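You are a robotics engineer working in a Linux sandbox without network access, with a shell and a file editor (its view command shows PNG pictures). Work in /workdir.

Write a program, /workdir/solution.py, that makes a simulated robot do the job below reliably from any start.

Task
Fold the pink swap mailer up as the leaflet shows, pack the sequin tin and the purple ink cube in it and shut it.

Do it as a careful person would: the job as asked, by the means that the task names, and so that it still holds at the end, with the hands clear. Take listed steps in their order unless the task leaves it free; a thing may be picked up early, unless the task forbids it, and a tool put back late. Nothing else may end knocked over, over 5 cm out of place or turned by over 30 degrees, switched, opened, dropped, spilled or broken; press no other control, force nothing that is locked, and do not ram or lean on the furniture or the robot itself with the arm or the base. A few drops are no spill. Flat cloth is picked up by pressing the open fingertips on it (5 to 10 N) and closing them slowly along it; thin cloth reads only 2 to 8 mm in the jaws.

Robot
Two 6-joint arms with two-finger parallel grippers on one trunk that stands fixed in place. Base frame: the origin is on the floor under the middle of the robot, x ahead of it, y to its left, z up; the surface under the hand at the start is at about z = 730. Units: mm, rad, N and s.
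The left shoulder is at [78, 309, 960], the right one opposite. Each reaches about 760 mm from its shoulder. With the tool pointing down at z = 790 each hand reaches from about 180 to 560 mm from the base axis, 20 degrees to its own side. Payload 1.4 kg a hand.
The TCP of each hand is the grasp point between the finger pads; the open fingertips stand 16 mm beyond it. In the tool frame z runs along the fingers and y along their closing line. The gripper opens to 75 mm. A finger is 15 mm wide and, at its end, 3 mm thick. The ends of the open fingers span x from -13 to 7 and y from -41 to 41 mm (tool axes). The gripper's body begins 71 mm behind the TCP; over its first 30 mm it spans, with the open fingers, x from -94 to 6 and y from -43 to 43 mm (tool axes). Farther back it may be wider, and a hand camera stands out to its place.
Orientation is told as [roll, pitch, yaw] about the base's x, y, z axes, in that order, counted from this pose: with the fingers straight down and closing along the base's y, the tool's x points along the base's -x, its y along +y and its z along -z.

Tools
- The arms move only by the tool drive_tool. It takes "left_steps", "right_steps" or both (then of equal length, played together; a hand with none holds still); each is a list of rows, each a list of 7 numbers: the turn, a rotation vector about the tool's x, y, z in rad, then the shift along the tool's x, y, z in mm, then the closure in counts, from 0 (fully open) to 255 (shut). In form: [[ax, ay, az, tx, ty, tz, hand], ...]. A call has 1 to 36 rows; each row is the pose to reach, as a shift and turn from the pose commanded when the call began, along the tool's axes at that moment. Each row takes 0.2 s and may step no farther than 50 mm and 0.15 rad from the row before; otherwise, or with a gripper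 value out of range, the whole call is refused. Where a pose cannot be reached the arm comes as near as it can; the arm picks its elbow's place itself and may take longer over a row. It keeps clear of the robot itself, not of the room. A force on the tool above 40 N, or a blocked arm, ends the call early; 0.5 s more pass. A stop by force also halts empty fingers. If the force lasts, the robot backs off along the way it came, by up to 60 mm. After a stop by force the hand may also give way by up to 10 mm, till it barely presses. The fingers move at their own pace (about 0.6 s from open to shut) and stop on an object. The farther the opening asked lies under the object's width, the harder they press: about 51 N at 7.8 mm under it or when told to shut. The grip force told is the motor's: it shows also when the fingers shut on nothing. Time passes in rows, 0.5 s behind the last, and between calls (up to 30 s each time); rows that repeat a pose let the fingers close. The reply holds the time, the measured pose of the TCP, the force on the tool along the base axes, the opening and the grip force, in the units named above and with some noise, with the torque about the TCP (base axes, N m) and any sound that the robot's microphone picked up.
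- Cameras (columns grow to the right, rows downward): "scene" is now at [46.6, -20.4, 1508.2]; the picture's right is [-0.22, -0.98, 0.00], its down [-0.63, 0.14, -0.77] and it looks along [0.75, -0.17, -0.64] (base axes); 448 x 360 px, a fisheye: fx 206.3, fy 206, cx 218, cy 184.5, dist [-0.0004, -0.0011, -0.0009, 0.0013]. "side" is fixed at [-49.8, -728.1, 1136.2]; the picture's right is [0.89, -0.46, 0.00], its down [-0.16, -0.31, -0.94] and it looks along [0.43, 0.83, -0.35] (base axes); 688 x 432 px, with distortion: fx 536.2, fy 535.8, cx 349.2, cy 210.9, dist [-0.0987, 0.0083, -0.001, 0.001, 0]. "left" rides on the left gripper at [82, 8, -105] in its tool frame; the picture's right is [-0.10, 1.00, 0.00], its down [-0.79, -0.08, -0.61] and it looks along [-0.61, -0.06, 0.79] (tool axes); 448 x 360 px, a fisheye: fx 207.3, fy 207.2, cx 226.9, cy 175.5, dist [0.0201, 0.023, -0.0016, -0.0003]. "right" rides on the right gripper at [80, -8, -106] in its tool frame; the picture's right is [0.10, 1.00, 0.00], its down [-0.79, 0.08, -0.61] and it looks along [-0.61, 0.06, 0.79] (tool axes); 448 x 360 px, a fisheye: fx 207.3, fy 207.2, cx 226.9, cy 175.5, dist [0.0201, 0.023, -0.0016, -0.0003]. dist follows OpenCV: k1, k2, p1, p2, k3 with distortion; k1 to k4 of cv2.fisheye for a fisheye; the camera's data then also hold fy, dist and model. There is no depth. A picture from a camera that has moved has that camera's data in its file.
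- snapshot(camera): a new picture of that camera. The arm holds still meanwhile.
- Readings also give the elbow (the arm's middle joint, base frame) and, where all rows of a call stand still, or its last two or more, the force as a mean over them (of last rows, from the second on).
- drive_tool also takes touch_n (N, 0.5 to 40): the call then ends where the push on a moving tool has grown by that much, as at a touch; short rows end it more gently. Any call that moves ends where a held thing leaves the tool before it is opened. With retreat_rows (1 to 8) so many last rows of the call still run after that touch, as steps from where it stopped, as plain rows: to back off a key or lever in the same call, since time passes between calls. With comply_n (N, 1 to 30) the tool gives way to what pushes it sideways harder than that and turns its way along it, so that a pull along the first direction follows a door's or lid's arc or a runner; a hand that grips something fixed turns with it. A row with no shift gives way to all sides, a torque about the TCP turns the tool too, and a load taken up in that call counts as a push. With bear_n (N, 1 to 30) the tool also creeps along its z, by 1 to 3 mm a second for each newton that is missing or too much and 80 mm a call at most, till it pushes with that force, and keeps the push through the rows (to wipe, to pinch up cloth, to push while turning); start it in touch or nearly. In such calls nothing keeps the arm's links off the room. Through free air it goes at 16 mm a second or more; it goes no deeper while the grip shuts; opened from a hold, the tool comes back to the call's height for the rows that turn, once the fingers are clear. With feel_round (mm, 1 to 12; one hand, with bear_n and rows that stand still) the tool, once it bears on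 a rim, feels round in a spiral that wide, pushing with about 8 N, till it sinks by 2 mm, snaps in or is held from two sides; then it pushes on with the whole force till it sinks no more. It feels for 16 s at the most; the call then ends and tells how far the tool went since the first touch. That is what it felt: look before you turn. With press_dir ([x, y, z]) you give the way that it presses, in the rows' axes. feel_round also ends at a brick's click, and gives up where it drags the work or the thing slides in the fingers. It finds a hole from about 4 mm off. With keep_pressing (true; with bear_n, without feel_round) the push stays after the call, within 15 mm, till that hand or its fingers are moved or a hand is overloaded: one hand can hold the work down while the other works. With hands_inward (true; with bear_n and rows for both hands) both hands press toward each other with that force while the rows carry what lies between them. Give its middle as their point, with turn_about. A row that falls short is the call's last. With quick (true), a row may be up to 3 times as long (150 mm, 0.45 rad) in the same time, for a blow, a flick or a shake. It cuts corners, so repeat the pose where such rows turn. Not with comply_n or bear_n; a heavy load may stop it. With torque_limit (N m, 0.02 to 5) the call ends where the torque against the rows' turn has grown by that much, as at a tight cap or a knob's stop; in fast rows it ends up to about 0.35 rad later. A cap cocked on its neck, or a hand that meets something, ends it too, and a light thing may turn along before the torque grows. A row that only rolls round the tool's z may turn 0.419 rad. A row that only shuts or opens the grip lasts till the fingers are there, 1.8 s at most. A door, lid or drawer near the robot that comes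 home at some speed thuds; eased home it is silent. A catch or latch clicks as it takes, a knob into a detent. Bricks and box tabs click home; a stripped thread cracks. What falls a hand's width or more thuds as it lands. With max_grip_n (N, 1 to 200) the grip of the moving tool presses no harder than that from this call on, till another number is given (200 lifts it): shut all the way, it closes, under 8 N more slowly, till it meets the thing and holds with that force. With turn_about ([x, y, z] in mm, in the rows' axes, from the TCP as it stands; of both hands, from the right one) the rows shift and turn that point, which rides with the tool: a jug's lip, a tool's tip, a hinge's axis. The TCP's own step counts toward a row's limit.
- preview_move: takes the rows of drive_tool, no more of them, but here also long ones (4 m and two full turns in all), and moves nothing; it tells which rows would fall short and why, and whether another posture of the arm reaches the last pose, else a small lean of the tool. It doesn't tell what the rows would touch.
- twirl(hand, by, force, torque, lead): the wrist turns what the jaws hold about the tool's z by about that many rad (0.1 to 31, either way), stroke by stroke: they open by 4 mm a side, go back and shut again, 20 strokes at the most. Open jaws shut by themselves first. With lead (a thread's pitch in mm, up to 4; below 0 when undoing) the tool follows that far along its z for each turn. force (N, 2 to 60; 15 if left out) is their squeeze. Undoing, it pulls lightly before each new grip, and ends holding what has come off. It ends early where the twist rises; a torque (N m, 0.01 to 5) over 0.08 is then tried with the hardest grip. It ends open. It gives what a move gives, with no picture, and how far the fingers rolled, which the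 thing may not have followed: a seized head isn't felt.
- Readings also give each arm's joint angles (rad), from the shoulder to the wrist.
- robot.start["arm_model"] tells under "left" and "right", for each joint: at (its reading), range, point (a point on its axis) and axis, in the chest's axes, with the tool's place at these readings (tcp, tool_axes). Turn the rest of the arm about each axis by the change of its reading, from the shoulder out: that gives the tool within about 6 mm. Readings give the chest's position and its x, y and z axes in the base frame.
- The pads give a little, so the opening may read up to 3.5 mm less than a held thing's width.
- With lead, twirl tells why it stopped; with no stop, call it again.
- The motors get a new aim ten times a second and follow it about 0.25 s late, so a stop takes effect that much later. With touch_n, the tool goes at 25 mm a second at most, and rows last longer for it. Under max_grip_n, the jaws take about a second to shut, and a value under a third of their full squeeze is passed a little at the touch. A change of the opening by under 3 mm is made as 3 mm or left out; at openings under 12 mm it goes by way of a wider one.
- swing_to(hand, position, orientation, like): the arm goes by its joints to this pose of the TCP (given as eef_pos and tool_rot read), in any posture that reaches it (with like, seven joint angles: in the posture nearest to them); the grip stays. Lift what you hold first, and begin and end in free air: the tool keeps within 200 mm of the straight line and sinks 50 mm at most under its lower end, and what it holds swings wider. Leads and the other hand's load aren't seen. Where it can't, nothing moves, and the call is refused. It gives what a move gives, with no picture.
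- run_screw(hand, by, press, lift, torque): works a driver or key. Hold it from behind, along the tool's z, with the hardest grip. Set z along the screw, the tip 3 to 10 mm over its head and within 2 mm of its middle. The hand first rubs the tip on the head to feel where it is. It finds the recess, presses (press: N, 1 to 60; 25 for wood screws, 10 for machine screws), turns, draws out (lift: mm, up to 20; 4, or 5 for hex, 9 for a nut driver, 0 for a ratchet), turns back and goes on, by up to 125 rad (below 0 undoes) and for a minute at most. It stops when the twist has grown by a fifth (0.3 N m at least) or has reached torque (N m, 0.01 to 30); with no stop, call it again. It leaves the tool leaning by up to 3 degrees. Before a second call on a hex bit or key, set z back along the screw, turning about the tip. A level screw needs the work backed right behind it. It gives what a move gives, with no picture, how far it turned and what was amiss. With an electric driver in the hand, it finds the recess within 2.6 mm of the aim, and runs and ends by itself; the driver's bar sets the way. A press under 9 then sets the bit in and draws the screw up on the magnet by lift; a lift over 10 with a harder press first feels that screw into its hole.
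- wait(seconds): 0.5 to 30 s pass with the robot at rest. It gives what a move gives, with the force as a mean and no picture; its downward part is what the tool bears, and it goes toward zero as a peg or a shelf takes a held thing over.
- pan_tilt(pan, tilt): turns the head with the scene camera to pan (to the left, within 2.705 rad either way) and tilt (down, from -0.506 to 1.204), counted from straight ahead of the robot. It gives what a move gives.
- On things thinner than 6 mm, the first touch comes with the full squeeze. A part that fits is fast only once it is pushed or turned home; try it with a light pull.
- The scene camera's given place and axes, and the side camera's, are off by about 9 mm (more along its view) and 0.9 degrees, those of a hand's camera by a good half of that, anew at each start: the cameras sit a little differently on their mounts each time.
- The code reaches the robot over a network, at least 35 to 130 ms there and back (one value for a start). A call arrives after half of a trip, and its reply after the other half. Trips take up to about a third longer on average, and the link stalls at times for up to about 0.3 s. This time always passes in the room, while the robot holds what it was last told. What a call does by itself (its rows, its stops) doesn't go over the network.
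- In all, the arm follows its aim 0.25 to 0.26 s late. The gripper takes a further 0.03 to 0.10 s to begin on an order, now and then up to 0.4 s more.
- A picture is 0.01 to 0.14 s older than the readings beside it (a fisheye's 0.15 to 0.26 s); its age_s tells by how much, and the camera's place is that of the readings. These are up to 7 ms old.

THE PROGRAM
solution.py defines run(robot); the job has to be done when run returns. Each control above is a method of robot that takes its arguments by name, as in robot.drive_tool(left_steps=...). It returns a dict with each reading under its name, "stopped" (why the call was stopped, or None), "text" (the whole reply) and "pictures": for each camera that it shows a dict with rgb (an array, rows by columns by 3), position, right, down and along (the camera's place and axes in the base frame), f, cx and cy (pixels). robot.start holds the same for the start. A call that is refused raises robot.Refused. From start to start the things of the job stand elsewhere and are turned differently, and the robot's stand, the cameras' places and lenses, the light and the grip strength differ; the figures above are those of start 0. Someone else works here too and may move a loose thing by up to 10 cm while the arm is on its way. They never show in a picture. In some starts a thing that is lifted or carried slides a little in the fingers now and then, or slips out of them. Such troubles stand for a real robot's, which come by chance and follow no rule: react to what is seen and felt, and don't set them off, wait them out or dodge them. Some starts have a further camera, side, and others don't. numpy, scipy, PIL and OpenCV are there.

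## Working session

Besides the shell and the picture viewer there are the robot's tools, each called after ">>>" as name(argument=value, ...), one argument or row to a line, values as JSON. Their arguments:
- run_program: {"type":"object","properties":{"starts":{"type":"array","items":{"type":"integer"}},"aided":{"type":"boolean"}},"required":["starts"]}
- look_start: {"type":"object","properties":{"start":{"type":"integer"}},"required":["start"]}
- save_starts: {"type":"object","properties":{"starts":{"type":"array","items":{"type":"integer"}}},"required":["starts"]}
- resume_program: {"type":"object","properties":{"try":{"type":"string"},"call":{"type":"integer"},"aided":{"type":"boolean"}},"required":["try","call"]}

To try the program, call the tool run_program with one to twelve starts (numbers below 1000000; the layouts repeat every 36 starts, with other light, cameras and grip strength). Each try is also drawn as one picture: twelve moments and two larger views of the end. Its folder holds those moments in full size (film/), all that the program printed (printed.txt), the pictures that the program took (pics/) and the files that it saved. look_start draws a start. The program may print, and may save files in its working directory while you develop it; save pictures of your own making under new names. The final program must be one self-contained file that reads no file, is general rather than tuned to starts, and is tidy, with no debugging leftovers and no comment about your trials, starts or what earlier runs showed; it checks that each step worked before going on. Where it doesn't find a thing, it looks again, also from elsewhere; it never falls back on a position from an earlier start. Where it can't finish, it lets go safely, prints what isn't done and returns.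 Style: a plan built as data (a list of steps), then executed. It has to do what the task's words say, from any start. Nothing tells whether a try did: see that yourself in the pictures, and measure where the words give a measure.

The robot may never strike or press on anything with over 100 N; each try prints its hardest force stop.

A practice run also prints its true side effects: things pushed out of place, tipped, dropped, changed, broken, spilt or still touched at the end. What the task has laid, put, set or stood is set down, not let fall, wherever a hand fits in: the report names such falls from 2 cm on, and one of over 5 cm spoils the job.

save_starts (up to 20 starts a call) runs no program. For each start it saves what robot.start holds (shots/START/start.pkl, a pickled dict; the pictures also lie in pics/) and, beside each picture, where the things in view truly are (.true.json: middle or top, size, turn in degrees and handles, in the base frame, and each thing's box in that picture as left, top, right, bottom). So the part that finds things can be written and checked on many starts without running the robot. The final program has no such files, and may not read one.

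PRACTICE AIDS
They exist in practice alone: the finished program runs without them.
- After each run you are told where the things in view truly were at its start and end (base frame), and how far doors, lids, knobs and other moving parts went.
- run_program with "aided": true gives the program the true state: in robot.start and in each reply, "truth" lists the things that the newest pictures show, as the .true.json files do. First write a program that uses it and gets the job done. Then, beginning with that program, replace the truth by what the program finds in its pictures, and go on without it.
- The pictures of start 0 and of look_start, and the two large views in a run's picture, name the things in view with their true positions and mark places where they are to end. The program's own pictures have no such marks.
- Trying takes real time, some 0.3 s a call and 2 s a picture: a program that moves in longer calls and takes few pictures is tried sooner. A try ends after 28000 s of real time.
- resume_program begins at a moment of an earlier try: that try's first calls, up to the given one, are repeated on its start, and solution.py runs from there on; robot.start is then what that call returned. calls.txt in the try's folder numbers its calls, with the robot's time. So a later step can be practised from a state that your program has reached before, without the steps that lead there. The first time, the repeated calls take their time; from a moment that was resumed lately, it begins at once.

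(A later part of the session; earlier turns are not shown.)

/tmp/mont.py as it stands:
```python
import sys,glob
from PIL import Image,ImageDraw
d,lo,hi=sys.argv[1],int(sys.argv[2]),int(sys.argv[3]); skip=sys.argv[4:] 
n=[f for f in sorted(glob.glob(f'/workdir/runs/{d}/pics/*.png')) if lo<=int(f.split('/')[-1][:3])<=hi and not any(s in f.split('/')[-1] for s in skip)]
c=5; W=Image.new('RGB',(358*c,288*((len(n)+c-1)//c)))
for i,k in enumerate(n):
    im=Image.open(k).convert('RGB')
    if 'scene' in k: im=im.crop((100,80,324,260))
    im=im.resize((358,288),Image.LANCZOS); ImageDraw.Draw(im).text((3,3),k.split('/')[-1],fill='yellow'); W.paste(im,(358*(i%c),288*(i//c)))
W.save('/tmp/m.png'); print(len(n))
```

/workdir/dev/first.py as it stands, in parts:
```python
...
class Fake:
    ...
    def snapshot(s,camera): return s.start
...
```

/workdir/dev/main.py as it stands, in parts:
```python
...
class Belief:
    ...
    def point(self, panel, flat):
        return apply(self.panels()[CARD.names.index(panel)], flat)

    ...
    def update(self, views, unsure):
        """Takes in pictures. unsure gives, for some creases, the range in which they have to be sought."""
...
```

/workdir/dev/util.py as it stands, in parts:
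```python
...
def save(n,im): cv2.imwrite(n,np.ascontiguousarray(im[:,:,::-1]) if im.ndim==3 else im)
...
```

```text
truly, at the end (base frame, mm): pink swap mailer middle [428.0, 10.0, 731.0], turned -91.0 degrees; sequin tin middle [416.0, -19.0, 741.0], turned 73.0 degrees; pink swap mailer inside top [432.0, 10.0, 732.0], turned -91.0 degrees; purple ink cube middle [425.0, 35.0, 741.0], turned 90.0 degrees; teal pennant middle [282.0, 435.0, 738.0], turned -90.0 degrees; purple pennant middle [352.0, 410.0, 738.0], turned -90.0 degrees; yellow pennant middle [352.0, 485.0, 738.0], turned -90.0 degrees; letter r sticker middle [422.0, 435.0, 738.0], turned -90.0 degrees; beige release board middle [387.0, 482.0, 732.0], turned -90.0 degrees; pink pennant middle [282.0, 535.0, 738.0], turned -90.0 degrees; letter c sticker middle [422.0, 535.0, 738.0], turned -90.0 degrees; letter t sticker middle [492.0, 410.0, 738.0], turned -90.0 degrees; letter u sticker middle [492.0, 485.0, 738.0], turned -90.0 degrees; pink swap mailer left wall top middle [429.0, 88.0, 779.0], turned to 88.0 degrees (shut 90.0, open 0.0); pink swap mailer left front ear middle [400.0, 89.0, 754.0], turned to 89.4 degrees (shut 90.0, open 0.0); pink swap mailer left outer wall middle [429.0, 91.0, 755.0], turned to 89.4 degrees (shut 90.0, open 0.0)
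truly, parts that move: pink swap mailer left inner wall turns from 90 (shut) to 0 (open) degrees: -0 at the start, -0 to 101.7 on the way, 91.1 at the end; pink swap mailer left wall top turns from 90 (shut) to 0 (open) degrees: -0 at the start, -0 to 102.5 on the way, 88 at the end; pink swap mailer left back ear turns from 90 (shut) to 0 (open) degrees: 0 at the start, -59.2 to 147.7 on the way, 89.4 at the end; pink swap mailer left outer wall turns from 90 (shut) to 0 (open) degrees: -0 at the start, -0 to 90.4 on the way, 89.4 at the end; pink swap mailer left lid wing turns from 90 (shut) to 0 (open) degrees: 0 at the start, 0 to 166.8 on the way, 97.6 at the end; pink swap mailer left front ear turns from 90 (shut) to 0 (open) degrees: -0 at the start, -0 to 154.6 on the way, 89.4 at the end; pink swap mailer back wall turns from 90 (shut) to 0 (open) degrees: -0 at the start, -0.1 to 157.2 on the way, 91.4 at the end; pink swap mailer lid turns from 90 (shut) to 0 (open) degrees: -0 at the start, -37.3 to 91 on the way, 90.9 at the end
The mailer is folded, packed and shut.

start 6360: the program ran to its end; ended at 971 s after 525 calls; force stops 0; side effects: none; picture: runs/116_start6360/film.png
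truly, at the start (base frame, mm): pink swap mailer middle [556.0, -187.0, 731.0], turned 51.0 degrees; sequin tin middle [635.0, -370.0, 739.0], turned 170.0 degrees; pink swap mailer inside top [553.0, -185.0, 732.0], turned 51.0 degrees; purple ink cube middle [453.0, 155.0, 739.0], turned 139.0 degrees; teal pennant middle [432.0, 435.0, 738.0], turned -90.0 degrees; pink pennant middle [432.0, 535.0, 738.0], turned -90.0 degrees; pink swap mailer left inner wall middle [458.0, -310.0, 731.0], turned to -0.0 degrees (shut 90.0, open 0.0); pink swap mailer left wall top middle [474.0, -290.0, 731.0], turned to -0.0 degrees (shut 90.0, open 0.0); purple pennant middle [502.0, 410.0, 738.0], turned -90.0 degrees; yellow pennant middle [502.0, 485.0, 738.0], turned -90.0 degrees; pink swap mailer left back ear middle [436.0, -220.0, 731.0], turned to 0.0 degrees (shut 90.0, open 0.0); pink swap mailer left outer wall middle [491.0, -269.0, 731.0], turned to -0.0 degrees (shut 90.0, open 0.0); beige release board middle [537.0, 482.0, 732.0], turned -90.0 degrees; pink swap mailer left lid wing middle [382.0, -163.0, 731.0], turned to 0.0 degrees (shut 90.0, open 0.0); pink swap mailer left front ear middle [551.0, -312.0, 731.0], turned to -0.0 degrees (shut 90.0, open 0.0); letter r sticker middle [572.0, 435.0, 738.0], turned -90.0 degrees
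truly, at the end (base frame, mm): pink swap mailer middle [419.0, 7.0, 731.0], turned -94.0 degrees; sequin tin middle [401.0, -22.0, 741.0], turned -174.0 degrees; pink swap mailer inside top [423.0, 7.0, 732.0], turned -94.0 degrees; purple ink cube middle [411.0, 32.0, 741.0], turned 178.0 degrees; teal pennant middle [432.0, 435.0, 738.0], turned -90.0 degrees; pink pennant middle [432.0, 535.0, 738.0], turned -90.0 degrees; purple pennant middle [502.0, 410.0, 738.0], turned -90.0 degrees; yellow pennant middle [502.0, 485.0, 738.0], turned -90.0 degrees; beige release board middle [537.0, 482.0, 732.0], turned -90.0 degrees; letter r sticker middle [572.0, 435.0, 738.0], turned -90.0 degrees; letter c sticker middle [572.0, 535.0, 738.0], turned -90.0 degrees; pink swap mailer left wall top middle [424.0, 86.0, 779.0], turned to 88.4 degrees (shut 90.0, open 0.0); pink swap mailer left front ear middle [394.0, 87.0, 754.0], turned to 89.4 degrees (shut 90.0, open 0.0); pink swap mailer left outer wall middle [424.0, 88.0, 755.0], turned to 89.4 degrees (shut 90.0, open 0.0); pink swap mailer right wall top middle [414.0, -72.0, 779.0], turned to 88.1 degrees (shut 90.0, open 0.0); pink swap mailer left inner wall middle [424.0, 83.0, 756.0], turned to 90.7 degrees (shut 90.0, open 0.0)
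truly, parts that move: pink swap mailer left inner wall turns from 90 (shut) to 0 (open) degrees: -0 at the start, -0.2 to 106.1 on the way, 90.7 at the end; pink swap mailer left wall top turns from 90 (shut) to 0 (open) degrees: -0 at the start, -0.3 to 102.5 on the way, 88.4 at the end; pink swap mailer left back ear turns from 90 (shut) to 0 (open) degrees: 0 at the start, -44.1 to 147 on the way, 89.4 at the end; pink swap mailer left outer wall turns from 90 (shut) to 0 (open) degrees: -0 at the start, -0.1 to 90.5 on the way, 89.4 at the end; pink swap mailer left lid wing turns from 90 (shut) to 0 (open) degrees: 0 at the start, 0 to 161.4 on the way, 94.3 at the end; pink swap mailer left front ear turns from 90 (shut) to 0 (open) degrees: -0 at the start, -0 to 155.8 on the way, 89.4 at the end; pink swap mailer back wall turns from 90 (shut) to 0 (open) degrees: -0 at the start, -0.1 to 153.6 on the way, 91.5 at the end; pink swap mailer right lid wing turns from 90 (shut) to 0 (open) degrees: 0 at the start, 0 to 164.4 on the way, 96 at the end
The mailer is folded, packed and shut.

start 6406: the program ran to its end; ended at 965 s after 508 calls; force stops 0; side effects: none; picture: runs/116_start6406/film.png
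truly, at the start (base frame, mm): pink swap mailer middle [487.0, -36.0, 731.0], turned -65.0 degrees; sequin tin middle [611.0, -303.0, 739.0], turned 61.0 degrees; pink swap mailer inside top [491.0, -34.0, 732.0], turned -65.0 degrees; purple ink cube middle [337.0, 223.0, 739.0], turned 175.0 degrees; pink swap mailer left inner wall middle [422.0, 107.0, 731.0], turned to -0.0 degrees (shut 90.0, open 0.0); pink swap mailer left front ear middle [379.0, 25.0, 731.0], turned to -0.0 degrees (shut 90.0, open 0.0); pink swap mailer left wall top middle [432.0, 84.0, 731.0], turned to -0.0 degrees (shut 90.0, open 0.0); pink swap mailer left outer wall middle [443.0, 60.0, 731.0], turned to -0.0 degrees (shut 90.0, open 0.0); pink swap mailer left back ear middle [512.0, 86.0, 731.0], turned to 0.0 degrees (shut 90.0, open 0.0); pink swap mailer front wall middle [419.0, -67.0, 731.0], turned to 0.0 degrees (shut 90.0, open 0.0); purple pennant middle [100.0, 327.0, 738.0], turned -45.0 degrees; pink swap mailer left lid wing middle [587.0, 109.0, 731.0], turned to 0.0 degrees (shut 90.0, open 0.0); pink swap mailer back wall middle [555.0, -4.0, 731.0], turned to -0.0 degrees (shut 90.0, open 0.0); letter t sticker middle [200.0, 426.0, 738.0], turned -45.0 degrees; letter r sticker middle [132.0, 394.0, 738.0], turned -45.0 degrees; pink swap mailer right front ear middle [463.0, -158.0, 731.0], turned to -0.0 degrees (shut 90.0, open 0.0)
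truly, at the end (base frame, mm): pink swap mailer middle [427.0, 3.0, 731.0], turned -93.0 degrees; sequin tin middle [409.0, -21.0, 741.0], turned 61.0 degrees; pink swap mailer inside top [431.0, 3.0, 732.0], turned -93.0 degrees; purple ink cube middle [419.0, 30.0, 741.0], turned 88.0 degrees; letter t sticker middle [200.0, 426.0, 738.0], turned -45.0 degrees; letter r sticker middle [132.0, 394.0, 738.0], turned -45.0 degrees; letter u sticker middle [146.0, 479.0, 738.0], turned -45.0 degrees; purple pennant middle [100.0, 327.0, 738.0], turned -45.0 degrees; beige release board middle [74.0, 402.0, 732.0], turned -45.0 degrees; pink swap mailer left wall top middle [431.0, 82.0, 779.0], turned to 88.4 degrees (shut 90.0, open 0.0); pink swap mailer left front ear middle [401.0, 83.0, 754.0], turned to 89.4 degrees (shut 90.0, open 0.0); pink swap mailer left outer wall middle [431.0, 84.0, 755.0], turned to 89.4 degrees (shut 90.0, open 0.0); pink swap mailer right wall top middle [422.0, -76.0, 779.0], turned to 88.9 degrees (shut 90.0, open 0.0); pink swap mailer left inner wall middle [431.0, 79.0, 756.0], turned to 90.8 degrees (shut 90.0, open 0.0); pink swap mailer left lid wing middle [429.0, 74.0, 759.0], turned to 93.6 degrees (shut 90.0, open 0.0); pink swap mailer right front ear middle [393.0, -74.0, 754.0], turned to 89.4 degrees (shut 90.0, open 0.0)
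truly, parts that move: pink swap mailer left inner wall turns from 90 (shut) to 0 (open) degrees: -0 at the start, -0.1 to 107.3 on the way, 90.8 at the end; pink swap mailer left front ear turns from 90 (shut) to 0 (open) degrees: -0 at the start, -0 to 154.4 on the way, 89.4 at the end; pink swap mailer left wall top turns from 90 (shut) to 0 (open) degrees: -0 at the start, -0.2 to 102.4 on the way, 88.4 at the end; pink swap mailer left outer wall turns from 90 (shut) to 0 (open) degrees: -0 at the start, -0 to 90.5 on the way, 89.4 at the end; pink swap mailer left back ear turns from 90 (shut) to 0 (open) degrees: 0 at the start, -58.4 to 147.3 on the way, 89.4 at the end; pink swap mailer front wall turns from 90 (shut) to 0 (open) degrees: 0 at the start, 0 to 91 on the way, 89.1 at the end; pink swap mailer left lid wing turns from 90 (shut) to 0 (open) degrees: 0 at the start, 0 to 160.2 on the way, 93.6 at the end; pink swap mailer back wall turns from 90 (shut) to 0 (open) degrees: -0 at the start, -0.1 to 157.1 on the way, 91.4 at the end
The mailer is folded, packed and shut.

start 6416: the program ran to its end; ended at 968 s after 513 calls; force stops 0; side effects: none; picture: runs/116_start6416/film.png
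truly, at the start (base frame, mm): pink swap mailer middle [347.0, 42.0, 731.0], turned -96.0 degrees; sequin tin middle [397.0, -184.0, 739.0], turned -117.0 degrees; pink swap mailer inside top [351.0, 42.0, 732.0], turned -96.0 degrees; purple ink cube middle [545.0, 195.0, 739.0], turned 31.0 degrees; teal pennant middle [332.0, 685.0, 738.0], turned -90.0 degrees; purple pennant middle [402.0, 660.0, 738.0], turned -90.0 degrees; yellow pennant middle [402.0, 735.0, 738.0], turned -90.0 degrees; beige release board middle [437.0, 732.0, 732.0], turned -90.0 degrees; pink pennant middle [332.0, 785.0, 738.0], turned -90.0 degrees; letter t sticker middle [542.0, 660.0, 738.0], turned -90.0 degrees; letter c sticker middle [472.0, 785.0, 738.0], turned -90.0 degrees; letter u sticker middle [542.0, 735.0, 738.0], turned -90.0 degrees; pink swap mailer right inner wall middle [331.0, -114.0, 731.0], turned to -0.0 degrees (shut 90.0, open 0.0); pink swap mailer left inner wall middle [363.0, 198.0, 731.0], turned to -0.0 degrees (shut 90.0, open 0.0); pink swap mailer right wall top middle [334.0, -88.0, 731.0], turned to -0.0 degrees (shut 90.0, open 0.0); pink swap mailer left wall top middle [360.0, 173.0, 731.0], turned to -0.0 degrees (shut 90.0, open 0.0)
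truly, at the end (base frame, mm): pink swap mailer middle [441.0, 5.0, 731.0], turned -101.0 degrees; sequin tin middle [426.0, -19.0, 741.0], turned -143.0 degrees; pink swap mailer inside top [445.0, 5.0, 732.0], turned -101.0 degrees; purple ink cube middle [452.0, 27.0, 741.0], turned -11.0 degrees; purple pennant middle [402.0, 660.0, 738.0], turned -90.0 degrees; teal pennant middle [332.0, 685.0, 738.0], turned -90.0 degrees; pink swap mailer left front ear middle [427.0, 88.0, 754.0], turned to 89.4 degrees (shut 90.0, open 0.0); letter r sticker middle [472.0, 685.0, 738.0], turned -90.0 degrees; pink swap mailer right wall top middle [426.0, -72.0, 779.0], turned to 88.2 degrees (shut 90.0, open 0.0); pink swap mailer left wall top middle [456.0, 83.0, 779.0], turned to 89.0 degrees (shut 90.0, open 0.0); pink swap mailer right front ear middle [397.0, -66.0, 754.0], turned to 89.4 degrees (shut 90.0, open 0.0); pink swap mailer right outer wall middle [426.0, -74.0, 755.0], turned to 89.4 degrees (shut 90.0, open 0.0); pink swap mailer left outer wall middle [456.0, 85.0, 755.0], turned to 89.4 degrees (shut 90.0, open 0.0); yellow pennant middle [402.0, 735.0, 738.0], turned -90.0 degrees; pink swap mailer right inner wall middle [427.0, -69.0, 756.0], turned to 90.9 degrees (shut 90.0, open 0.0); pink swap mailer left inner wall middle [455.0, 80.0, 756.0], turned to 90.1 degrees (shut 90.0, open 0.0)
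truly, parts that move: pink swap mailer right inner wall turns from 90 (shut) to 0 (open) degrees: -0 at the start, -0 to 108.7 on the way, 90.9 at the end; pink swap mailer left inner wall turns from 90 (shut) to 0 (open) degrees: -0 at the start, -0.6 to 107.8 on the way, 90.1 at the end; pink swap mailer right wall top turns from 90 (shut) to 0 (open) degrees: -0 at the start, -0 to 103.4 on the way, 88.2 at the end; pink swap mailer left wall top turns from 90 (shut) to 0 (open) degrees: -0 at the start, -0.7 to 102.9 on the way, 89 at the end; pink swap mailer left front ear turns from 90 (shut) to 0 (open) degrees: -0 at the start, -0 to 154 on the way, 89.4 at the end; pink swap mailer left outer wall turns from 90 (shut) to 0 (open) degrees: -0 at the start, -0 to 90.5 on the way, 89.4 at the end; pink swap mailer left back ear turns from 90 (shut) to 0 (open) degrees: 0 at the start, -63.5 to 148.3 on the way, 89.4 at the end; pink swap mailer left lid wing turns from 90 (shut) to 0 (open) degrees: 0 at the start, 0 to 165.5 on the way, 96.9 at the end
The mailer is folded, packed and shut.
```

```bash
cd /workdir; cmp solution.py dev/sol_112.py && echo same; ls runs | tail -3; cat src/86_sides.py; tail -75 runs/116_start6203/calls.txt | awk '{printf "%s %s %s; ", $1,$2,substr($4,1,2)}'; ls runs/116_start6203/pics | grep png | tail -42 | tr '\n' ' '; ls /tmp/mont.py
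```

```text
same
116_start6360
116_start6406
116_start6416
# ---------------------------------------------------------------- steps: the ears and side walls
# From here on the front wall faces the robot. Each hand works on its own side while the other holds on.

def bring_to_station(job, hand, shallow):
    """Takes the front wall, stands it upright and brings the mailer to its station. False if it is out of reach."""
    ear_in = job.belief[hand + "_front_ear"] > 45
    x, depth, slant = (45, 37, 58) if shallow else (45, 30, 48) if ear_in else (60, 24, 35)

    def wall(angle, reach, frame=None, **more):
        at = Stance(job.belief.box if frame is None else frame, SIDE[hand])
        return pinch(at, x, reach * cs(180 - angle) + (-51, 1), 180 - angle, slant, **more)

    job.release()
    job.look()
    above = wall(max(job.belief["front"], 55), 75, gap=40)
    if not job.arms.reaches(hand, [above], .02):
        return False
    job.travel(hand, above)
    job.look([hand], shift=2)
    angle = max(job.belief["front"], 55)
    job.travel(hand, wall(angle, 65, gap=40))
    job.arms.move({hand: [wall(angle, depth)]})
    job.clamp(hand)
    standing = wall(89 if "front" in job.belief.settled else 91, depth, on_table(*job.station), force=(0, -1))
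    job.arms.move({hand: [wall(max(angle, 75), depth), standing]}, speed=50)
    job.belief.x[PLACE], job.belief.x[SLOT["front"]] = job.station, 88
    job.look(HANDS)
    return True


def hold_front(job, hand, shallow=False):
    """Has that hand hold the mailer at its station. Where it cannot reach, the other hand brings the mailer first."""
    if job.holders == {hand} or bring_to_station(job, hand, shallow):
        return
    if not all(bring_to_station(job, each, shallow) for each in (other(hand), hand)):
        raise Trouble("the front wall is out of reach")


def fold_ear(job, hand, wall):
    """Sweeps the ear far past square, so that it springs back to square."""
    hold_front(job, other(hand))
    ear, at, aft = f"{hand}_{wall}_ear", job.stance(hand), 1 if wall == "back" else -1
    up, inward = (np.r_[0, cs(job.belief[wall] + more) * (aft, 1)] for more in (0, 90))

    def behind(angle, off=3, push=1):
        along, ahead = (cs(angle + more) @ [X, inward] for more in (0, 90))
        axes = leaning(130 + .42 * max(angle, 0), 35)
        if wall == "back":
            axes = leaning(np.interp(angle, (45, 90, 120, 150), (177, 172, 158, 130)),
                           np.interp(angle, (90, 150), (50, 35)), -105)
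        return at((78.5, 51 * aft, 1) + 17 * up + 36 * along - off * ahead, axes,
                  force=push * ahead * springiness(max(angle, 0), 45) / 36, gap=0)

    start = job.belief[ear]
    job.travel(hand, behind(start - 5, 18, 0))
    job.arms.move({hand: [behind(angle) for angle in np.linspace(start, 145, 7)]}, speed=70, hold=12)
    job.arms.move({hand: [behind(angle, 6, 0) for angle in (120, 90, 60, 30)]})
    job.belief.expect(**{ear: 82})
    job.travel(hand, at((150, -20, 55), leaning(170, 40)))
    job.look(HANDS, **{ear: (40, 120)})


def straighten_back(job, hand):
    """The side wall locks only if the back wall stands upright."""
    def behind(y, push=0):
        return job.stance(hand)((74, y, 28), leaning(180, 52, -105), force=-push * Y, gap=0)

    for push in (1.5, 3):
        if job.belief["back"] < 85:
            job.travel(hand, behind(80))
            job.arms.move({hand: [behind(58), behind(52, push)]}, speed=40, hold=15)
            job.arms.move({hand: [behind(60), behind(80)]}, speed=40)
            job.look(HANDS)


def roll_side(job, hand):
    """Raises the side wall, rolls it over the ears and presses its tab home."""
    holder, arms = other(hand), job.arms
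    hold_front(job, holder)
    straighten_back(job, hand)
    outer, top, inner = (f"{hand}_{part}" for part in ("outer", "top", "inner"))
    off_lid = 30 + np.clip(job.belief["lid"], 0, 6) + 2 * job.attempt  # the slant that keeps the gripper's body clear

    def finger(x, z, lean, gap, which=0, force=(0, 0), y=0, slant=off_lid):
        """which is 1 for the inner fingertip at (x, z), -1 for the outer one and 0 for their middle."""
        (c, s), (along, aft) = cs(lean), cs(slant)
        return job.stance(hand)((x, y, z), jaws(np.array([-c, 0, s]), (-s * along, aft, -c * along)),
                                np.array([5, which * gap / 2, 16]), (force[0], 0, force[1]), gap)

    if job.belief[outer] < 20:
        held = arms.aim(holder)
        job.travel(hand, finger(215, 25, 50, 0, y=-12, slant=10))
        arms.move({holder: [shifted(held, 30 * Z)._replace(force=0 * Z)]}, speed=60)
        arms.move({hand: [finger(x, 5, 50, 0, y=-12, slant=10) for x in (200, 166)]})
        arms.move({holder: [held], hand: [finger(165, 22, 50, 0, y=-12, slant=15)]}, speed=60)
    else:
        job.travel(hand, finger(160, 40, 50, 0, y=-12, slant=20))
    job.belief.expect(**{outer: 88, top: 10, inner: 6})
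    rising = [finger(*row, y=-12) for row in ((150, 50, 50, 0, 0, (-.3, .3)), (125, 72, 50, 0, 0, (-.5, .2)),
                                              (100, 82, 50, 20, 1, (-.8, 0)), (75, 80, 50, 30, 1, (-.8, -.5)))]
    arms.move({hand: rising}, speed=70)
    job.look([hand], shift=3)
    clicks = arms.clicks
    job.belief.expect(**{top: 90, inner: 60})
    arms.move({hand: [finger(62, 72, 30, 30, 1, (-1.5, -.7)), finger(54, 58, 0, 33, 1, (-1.5, -1.5)),
                      finger(54, 48, 0, 33, 1, (-.5, -2.5))]}, speed=40, hold=10)
    if norm(arms.lag(hand)) > 15:
        arms.move({hand: rising[::-1]}, speed=50)
        job.belief.expect(**{outer: 55, top: 30, inner: 10})
        raise Trouble("the side wall does not roll over")
    arms.move({hand: [finger(83, 33, 0, 30, -1, (0, -2.5)), finger(82, 22, 0, 26, -1, (0, -1.5)),
                      finger(82, 7, 0, 26, -1, (0, -1))]}, speed=30, hold=20)
    job.holders.add(hand)
    arms.move({hand: [finger(82, 7, 0, 15, -1), finger(78.5, 7, 0, 3)]}, speed=30, hold=3)
    arms.grip(hand, 3, 6)
    arms.move({hand: [finger(78.5, 5, 0, 3, 0, (0, -14))]}, hold=5)
    job.let_go(hand, 70)
    if arms.clicks > clicks:
        fixed = outer, top, inner, hand + "_front_ear", hand + "_back_ear", "front", "back"
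        job.belief.settled.update(dict.fromkeys(fixed, 89))
        job.look(HANDS)
    else:
        job.look(**{outer: (30, 90), top: (20, 90), inner: (20, 90)})


263 480.6 sn; 264 480.6 sn; 265 482.8 dr; 266 483.9 dr; 267 485.3 dr; 268 486.5 dr; 269 489.1 dr; 270 490.4 wa; 271 490.5 sn; 272 495.2 dr; 273 501.4 dr; 274 503.5 dr; 275 504.3 dr; 276 505.8 dr; 277 507.2 dr; 278 508.0 dr; 279 509.6 dr; 280 511.0 dr; 281 515.0 dr; 282 519.2 dr; 283 520.6 wa; 284 520.6 sn; 285 520.7 sn; 286 520.8 sn; 287 523.9 sn; 288 524.0 sn; 289 524.1 sn; 290 529.9 dr; 291 531.3 wa; 292 531.4 sn; 293 532.4 dr; 294 533.4 dr; 295 535.0 dr; 296 536.8 dr; 297 538.1 wa; 298 538.2 sn; 299 538.3 sn; 300 542.4 dr; 301 544.8 dr; 302 546.2 wa; 303 546.2 sn; 304 550.9 dr; 305 557.1 dr; 306 558.7 dr; 307 560.1 dr; 308 562.9 dr; 309 564.6 dr; 310 566.2 dr; 311 567.6 dr; 312 569.0 wa; 313 569.0 sn; 314 569.1 sn; 315 569.2 sn; 316 574.2 dr; 317 576.8 dr; 318 578.2 wa; 319 578.2 sn; 320 582.9 dr; 321 589.1 dr; 322 590.7 dr; 323 592.1 dr; 324 594.9 dr; 325 596.6 dr; 326 598.2 dr; 327 599.6 dr; 328 601.0 wa; 329 601.0 sn; 330 601.1 sn; 331 601.2 sn; 332 603.3 dr; 333 604.1 dr; 334 605.6 dr; 335 607.1 dr; 336 611.2 dr; 337 615.1 dr; 229_right.png 230_scene.png 233_left.png 234_right.png 235_scene.png 238_left.png 244_left.png 245_right.png 252_left.png 253_right.png 260_left.png 261_right.png 268_left.png 269_right.png 270_scene.png 273_right.png 279_left.png 280_right.png 287_left.png 288_right.png 294_left.png 295_right.png 301_left.png 302_right.png 309_left.png 323_left.png 324_right.png 325_scene.png 326_left.png 327_right.png 328_scene.png 331_right.png 337_left.png 338_right.png 342_left.png 353_left.png 354_right.png 355_scene.png 359_left.png 370_left.png 371_right.png 372_scene.png /tmp/mont.py
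```

```bash
cd /workdir; python3 /tmp/mont.py 116_start6203 301 372 326 327 328 370 371
```

```text
15
```

View /tmp/m.png

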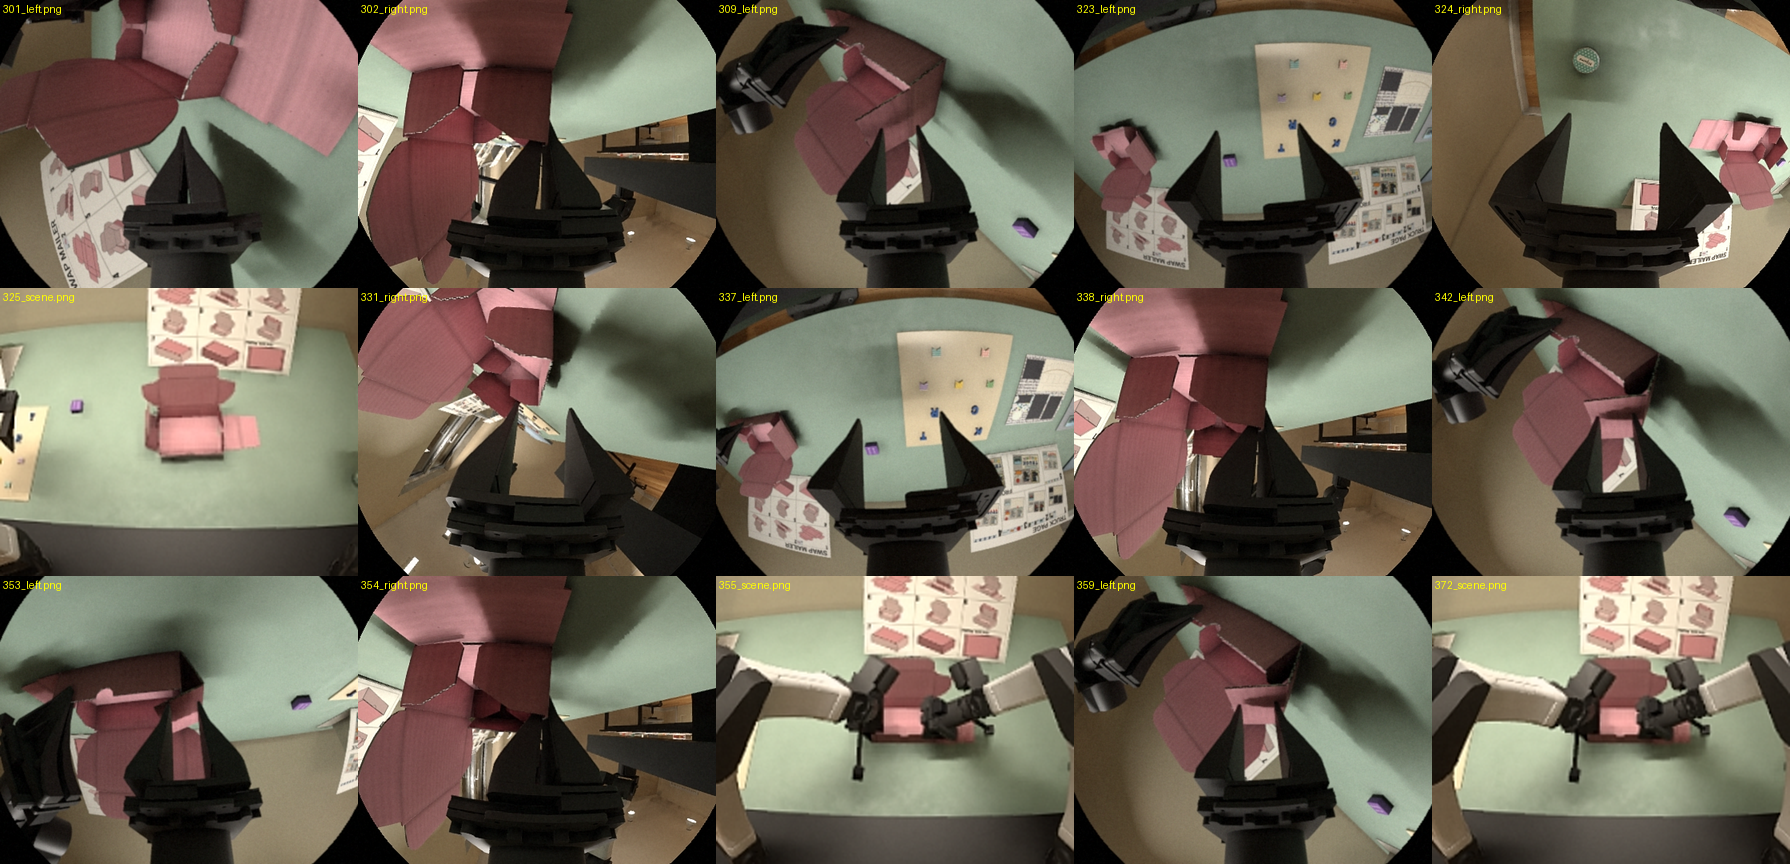

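```bash
cd /workdir; cat > solution.py <<'E'
def run(robot):
    T={}
    for c in ('left','right','scene','side'):
        try: r=robot.snapshot(camera=c)
        except Exception: continue
        T.update({t['name']:t for t in r.get('truth',[])})
    print([(n[17:],t.get('now'),t.get('centre')) for n,t in T.items() if 'mailer' in n and 'right' not in n])
    print({k:v for k,v in robot.start.items() if k in('left_eef_pos','left_force','left_finger_gap')})
E
```

```text
(no output)
```

>>> resume_program(
  try="116_start6203",
  call=273,
  aided=true,
)

```text
start 6203: the program ran to its end; ended at 502 s after 4 calls; force stops 0; side effects: swap box front is still touched; swap box left side is still touched; swap box left roll is still touched; swap box left inner is still touched; swap box flap is still touched; picture: runs/117_start6203/film.png
truly, at the start (base frame, mm): pink swap mailer middle [296.0, -14.0, 731.0], turned -94.0 degrees; sequin tin middle [311.0, -447.0, 739.0], turned -111.0 degrees; pink swap mailer inside top [300.0, -15.0, 732.0], turned -94.0 degrees; purple ink cube middle [434.0, 153.0, 739.0], turned -171.0 degrees; pink swap mailer right inner wall middle [285.0, -171.0, 731.0], turned to -0.0 degrees (shut 90.0, open 0.0); pink swap mailer right wall top middle [287.0, -145.0, 731.0], turned to -0.0 degrees (shut 90.0, open 0.0); teal pennant middle [282.0, 485.0, 738.0], turned -90.0 degrees; pink swap mailer right back ear middle [362.0, -119.0, 731.0], turned to 0.0 degrees (shut 90.0, open 0.0); pink swap mailer right outer wall middle [289.0, -119.0, 731.0], turned to -0.0 degrees (shut 90.0, open 0.0); purple pennant middle [352.0, 460.0, 738.0], turned -90.0 degrees; pink swap mailer right lid wing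 middle [440.0, -115.0, 731.0], turned to 0.0 degrees (shut 90.0, open 0.0); yellow pennant middle [352.0, 535.0, 738.0], turned -90.0 degrees; pink swap mailer right front ear middle [216.0, -109.0, 731.0], turned to -0.0 degrees (shut 90.0, open 0.0); letter r sticker middle [422.0, 485.0, 738.0], turned -90.0 degrees; beige release board middle [387.0, 532.0, 732.0], turned -90.0 degrees; pink pennant middle [282.0, 585.0, 738.0], turned -90.0 degrees
truly, at the end (base frame, mm): pink swap mailer middle [425.0, 5.0, 732.0], turned -90.0 degrees; sequin tin middle [311.0, -447.0, 739.0], turned -111.0 degrees; pink swap mailer inside top [429.0, 5.0, 733.0], turned -90.0 degrees; purple ink cube middle [523.0, 322.0, 739.0], turned -178.0 degrees; pink swap mailer left wall top middle [425.0, 83.0, 779.0], turned to 86.6 degrees (shut 90.0, open 0.0); pink swap mailer left inner wall middle [425.0, 58.0, 778.0], turned to 7.6 degrees (shut 90.0, open 0.0); pink swap mailer right front ear middle [396.0, -74.0, 755.0], turned to 87.1 degrees (shut 90.0, open 0.0); pink swap mailer left back ear middle [456.0, 83.0, 755.0], turned to 90.1 degrees (shut 90.0, open 0.0); pink swap mailer left outer wall middle [425.0, 86.0, 755.0], turned to 90.5 degrees (shut 90.0, open 0.0); pink swap mailer left lid wing middle [486.0, 96.0, 830.0], turned to 0.1 degrees (shut 90.0, open 0.0); pink swap mailer front wall middle [374.0, 5.0, 755.0], turned to 90.9 degrees (shut 90.0, open 0.0); pink swap mailer left front ear middle [396.0, 84.0, 753.0], turned to 90.1 degrees (shut 90.0, open 0.0); pink swap mailer right outer wall middle [425.0, -100.0, 733.0], turned to 0.4 degrees (shut 90.0, open 0.0); pink swap mailer back wall middle [477.0, 5.0, 756.0], turned to 86.8 degrees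 (shut 90.0, open 0.0); pink swap mailer lid middle [486.0, 6.0, 829.0], turned to -4.8 degrees (shut 90.0, open 0.0); pink swap mailer right back ear middle [455.0, -77.0, 756.0], turned to 81.5 degrees (shut 90.0, open 0.0)
truly, parts that move: pink swap mailer right inner wall turns from 90 (shut) to 0 (open) degrees: -0 at the start, -0 to -0 on the way, -0 at the end; pink swap mailer right wall top turns from 90 (shut) to 0 (open) degrees: -0 at the start, -0 to 0.4 on the way, 0.4 at the end; pink swap mailer right back ear turns from 90 (shut) to 0 (open) degrees: 0 at the start, -58.3 to 146.7 on the way, 81.5 at the end; pink swap mailer right outer wall turns from 90 (shut) to 0 (open) degrees: -0 at the start, -0 to 2 on the way, 0.4 at the end; pink swap mailer right lid wing turns from 90 (shut) to 0 (open) degrees: 0 at the start, 0 to 0.1 on the way, 0.1 at the end; pink swap mailer right front ear turns from 90 (shut) to 0 (open) degrees: -0 at the start, -0 to 156.5 on the way, 87.1 at the end; pink swap mailer left inner wall turns from 90 (shut) to 0 (open) degrees: -0 at the start, -0.7 to 10.6 on the way, 7.6 at the end; pink swap mailer back wall turns from 90 (shut) to 0 (open) degrees: -0 at the start, -0 to 157.9 on the way, 86.8 at the end
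[('', None, [425.0, 5.0, 732.0]), ('inside', None, None), ('left wall top', 86.6, [425.0, 83.0, 779.0]), ('left inner wall', 7.6, [425.0, 58.0, 778.0]), ('left back ear', 90.1, [456.0, 83.0, 755.0]), ('left outer wall', 90.5, [425.0, 86.0, 755.0]), ('left lid wing', 0.1, [486.0, 96.0, 830.0]), ('front wall', 90.9, [374.0, 5.0, 755.0]), ('left front ear', 90.1, [396.0, 84.0, 753.0]), ('back wall', 86.8, [477.0, 5.0, 756.0]), ('lid', -4.8, [486.0, 6.0, 829.0])]
{'left_eef_pos': [451.1, 68.2, 795.1], 'left_force': [-2.9, 2.9, 13.7], 'left_finger_gap': 26.5}
```

```bash
cd /workdir; cp dev/main.py solution.py; ls runs/117_start6203/pics | grep png | tail -5 | tr '\n' ' '; python3 - <<'E'
import glob
from PIL import Image
f=sorted(glob.glob('/workdir/runs/117_start6203/pics/*.png'))
last=lambda c:[x for x in f if c in x][-1]
W=Image.new('RGB',(1600,1200))
for i,(k,box) in enumerate([(last('left'),(110,50,350,230)),(last('right'),(70,60,310,240)),('/workdir/runs/116_start6203/pics/309_left.png',(90,20,330,200)),('/workdir/runs/116_start6203/pics/301_left.png',(110,0,350,180))]):
    W.paste(Image.open(k).convert('RGB').crop(box).point(lambda v:255*(v/255)**.55).resize((800,600),Image.LANCZOS),(800*(i%2),600*(i//2)))
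W.save('/tmp/m.png')
E
```

```text
318_left.png 319_right.png 320_scene.png 321_side.png 
```

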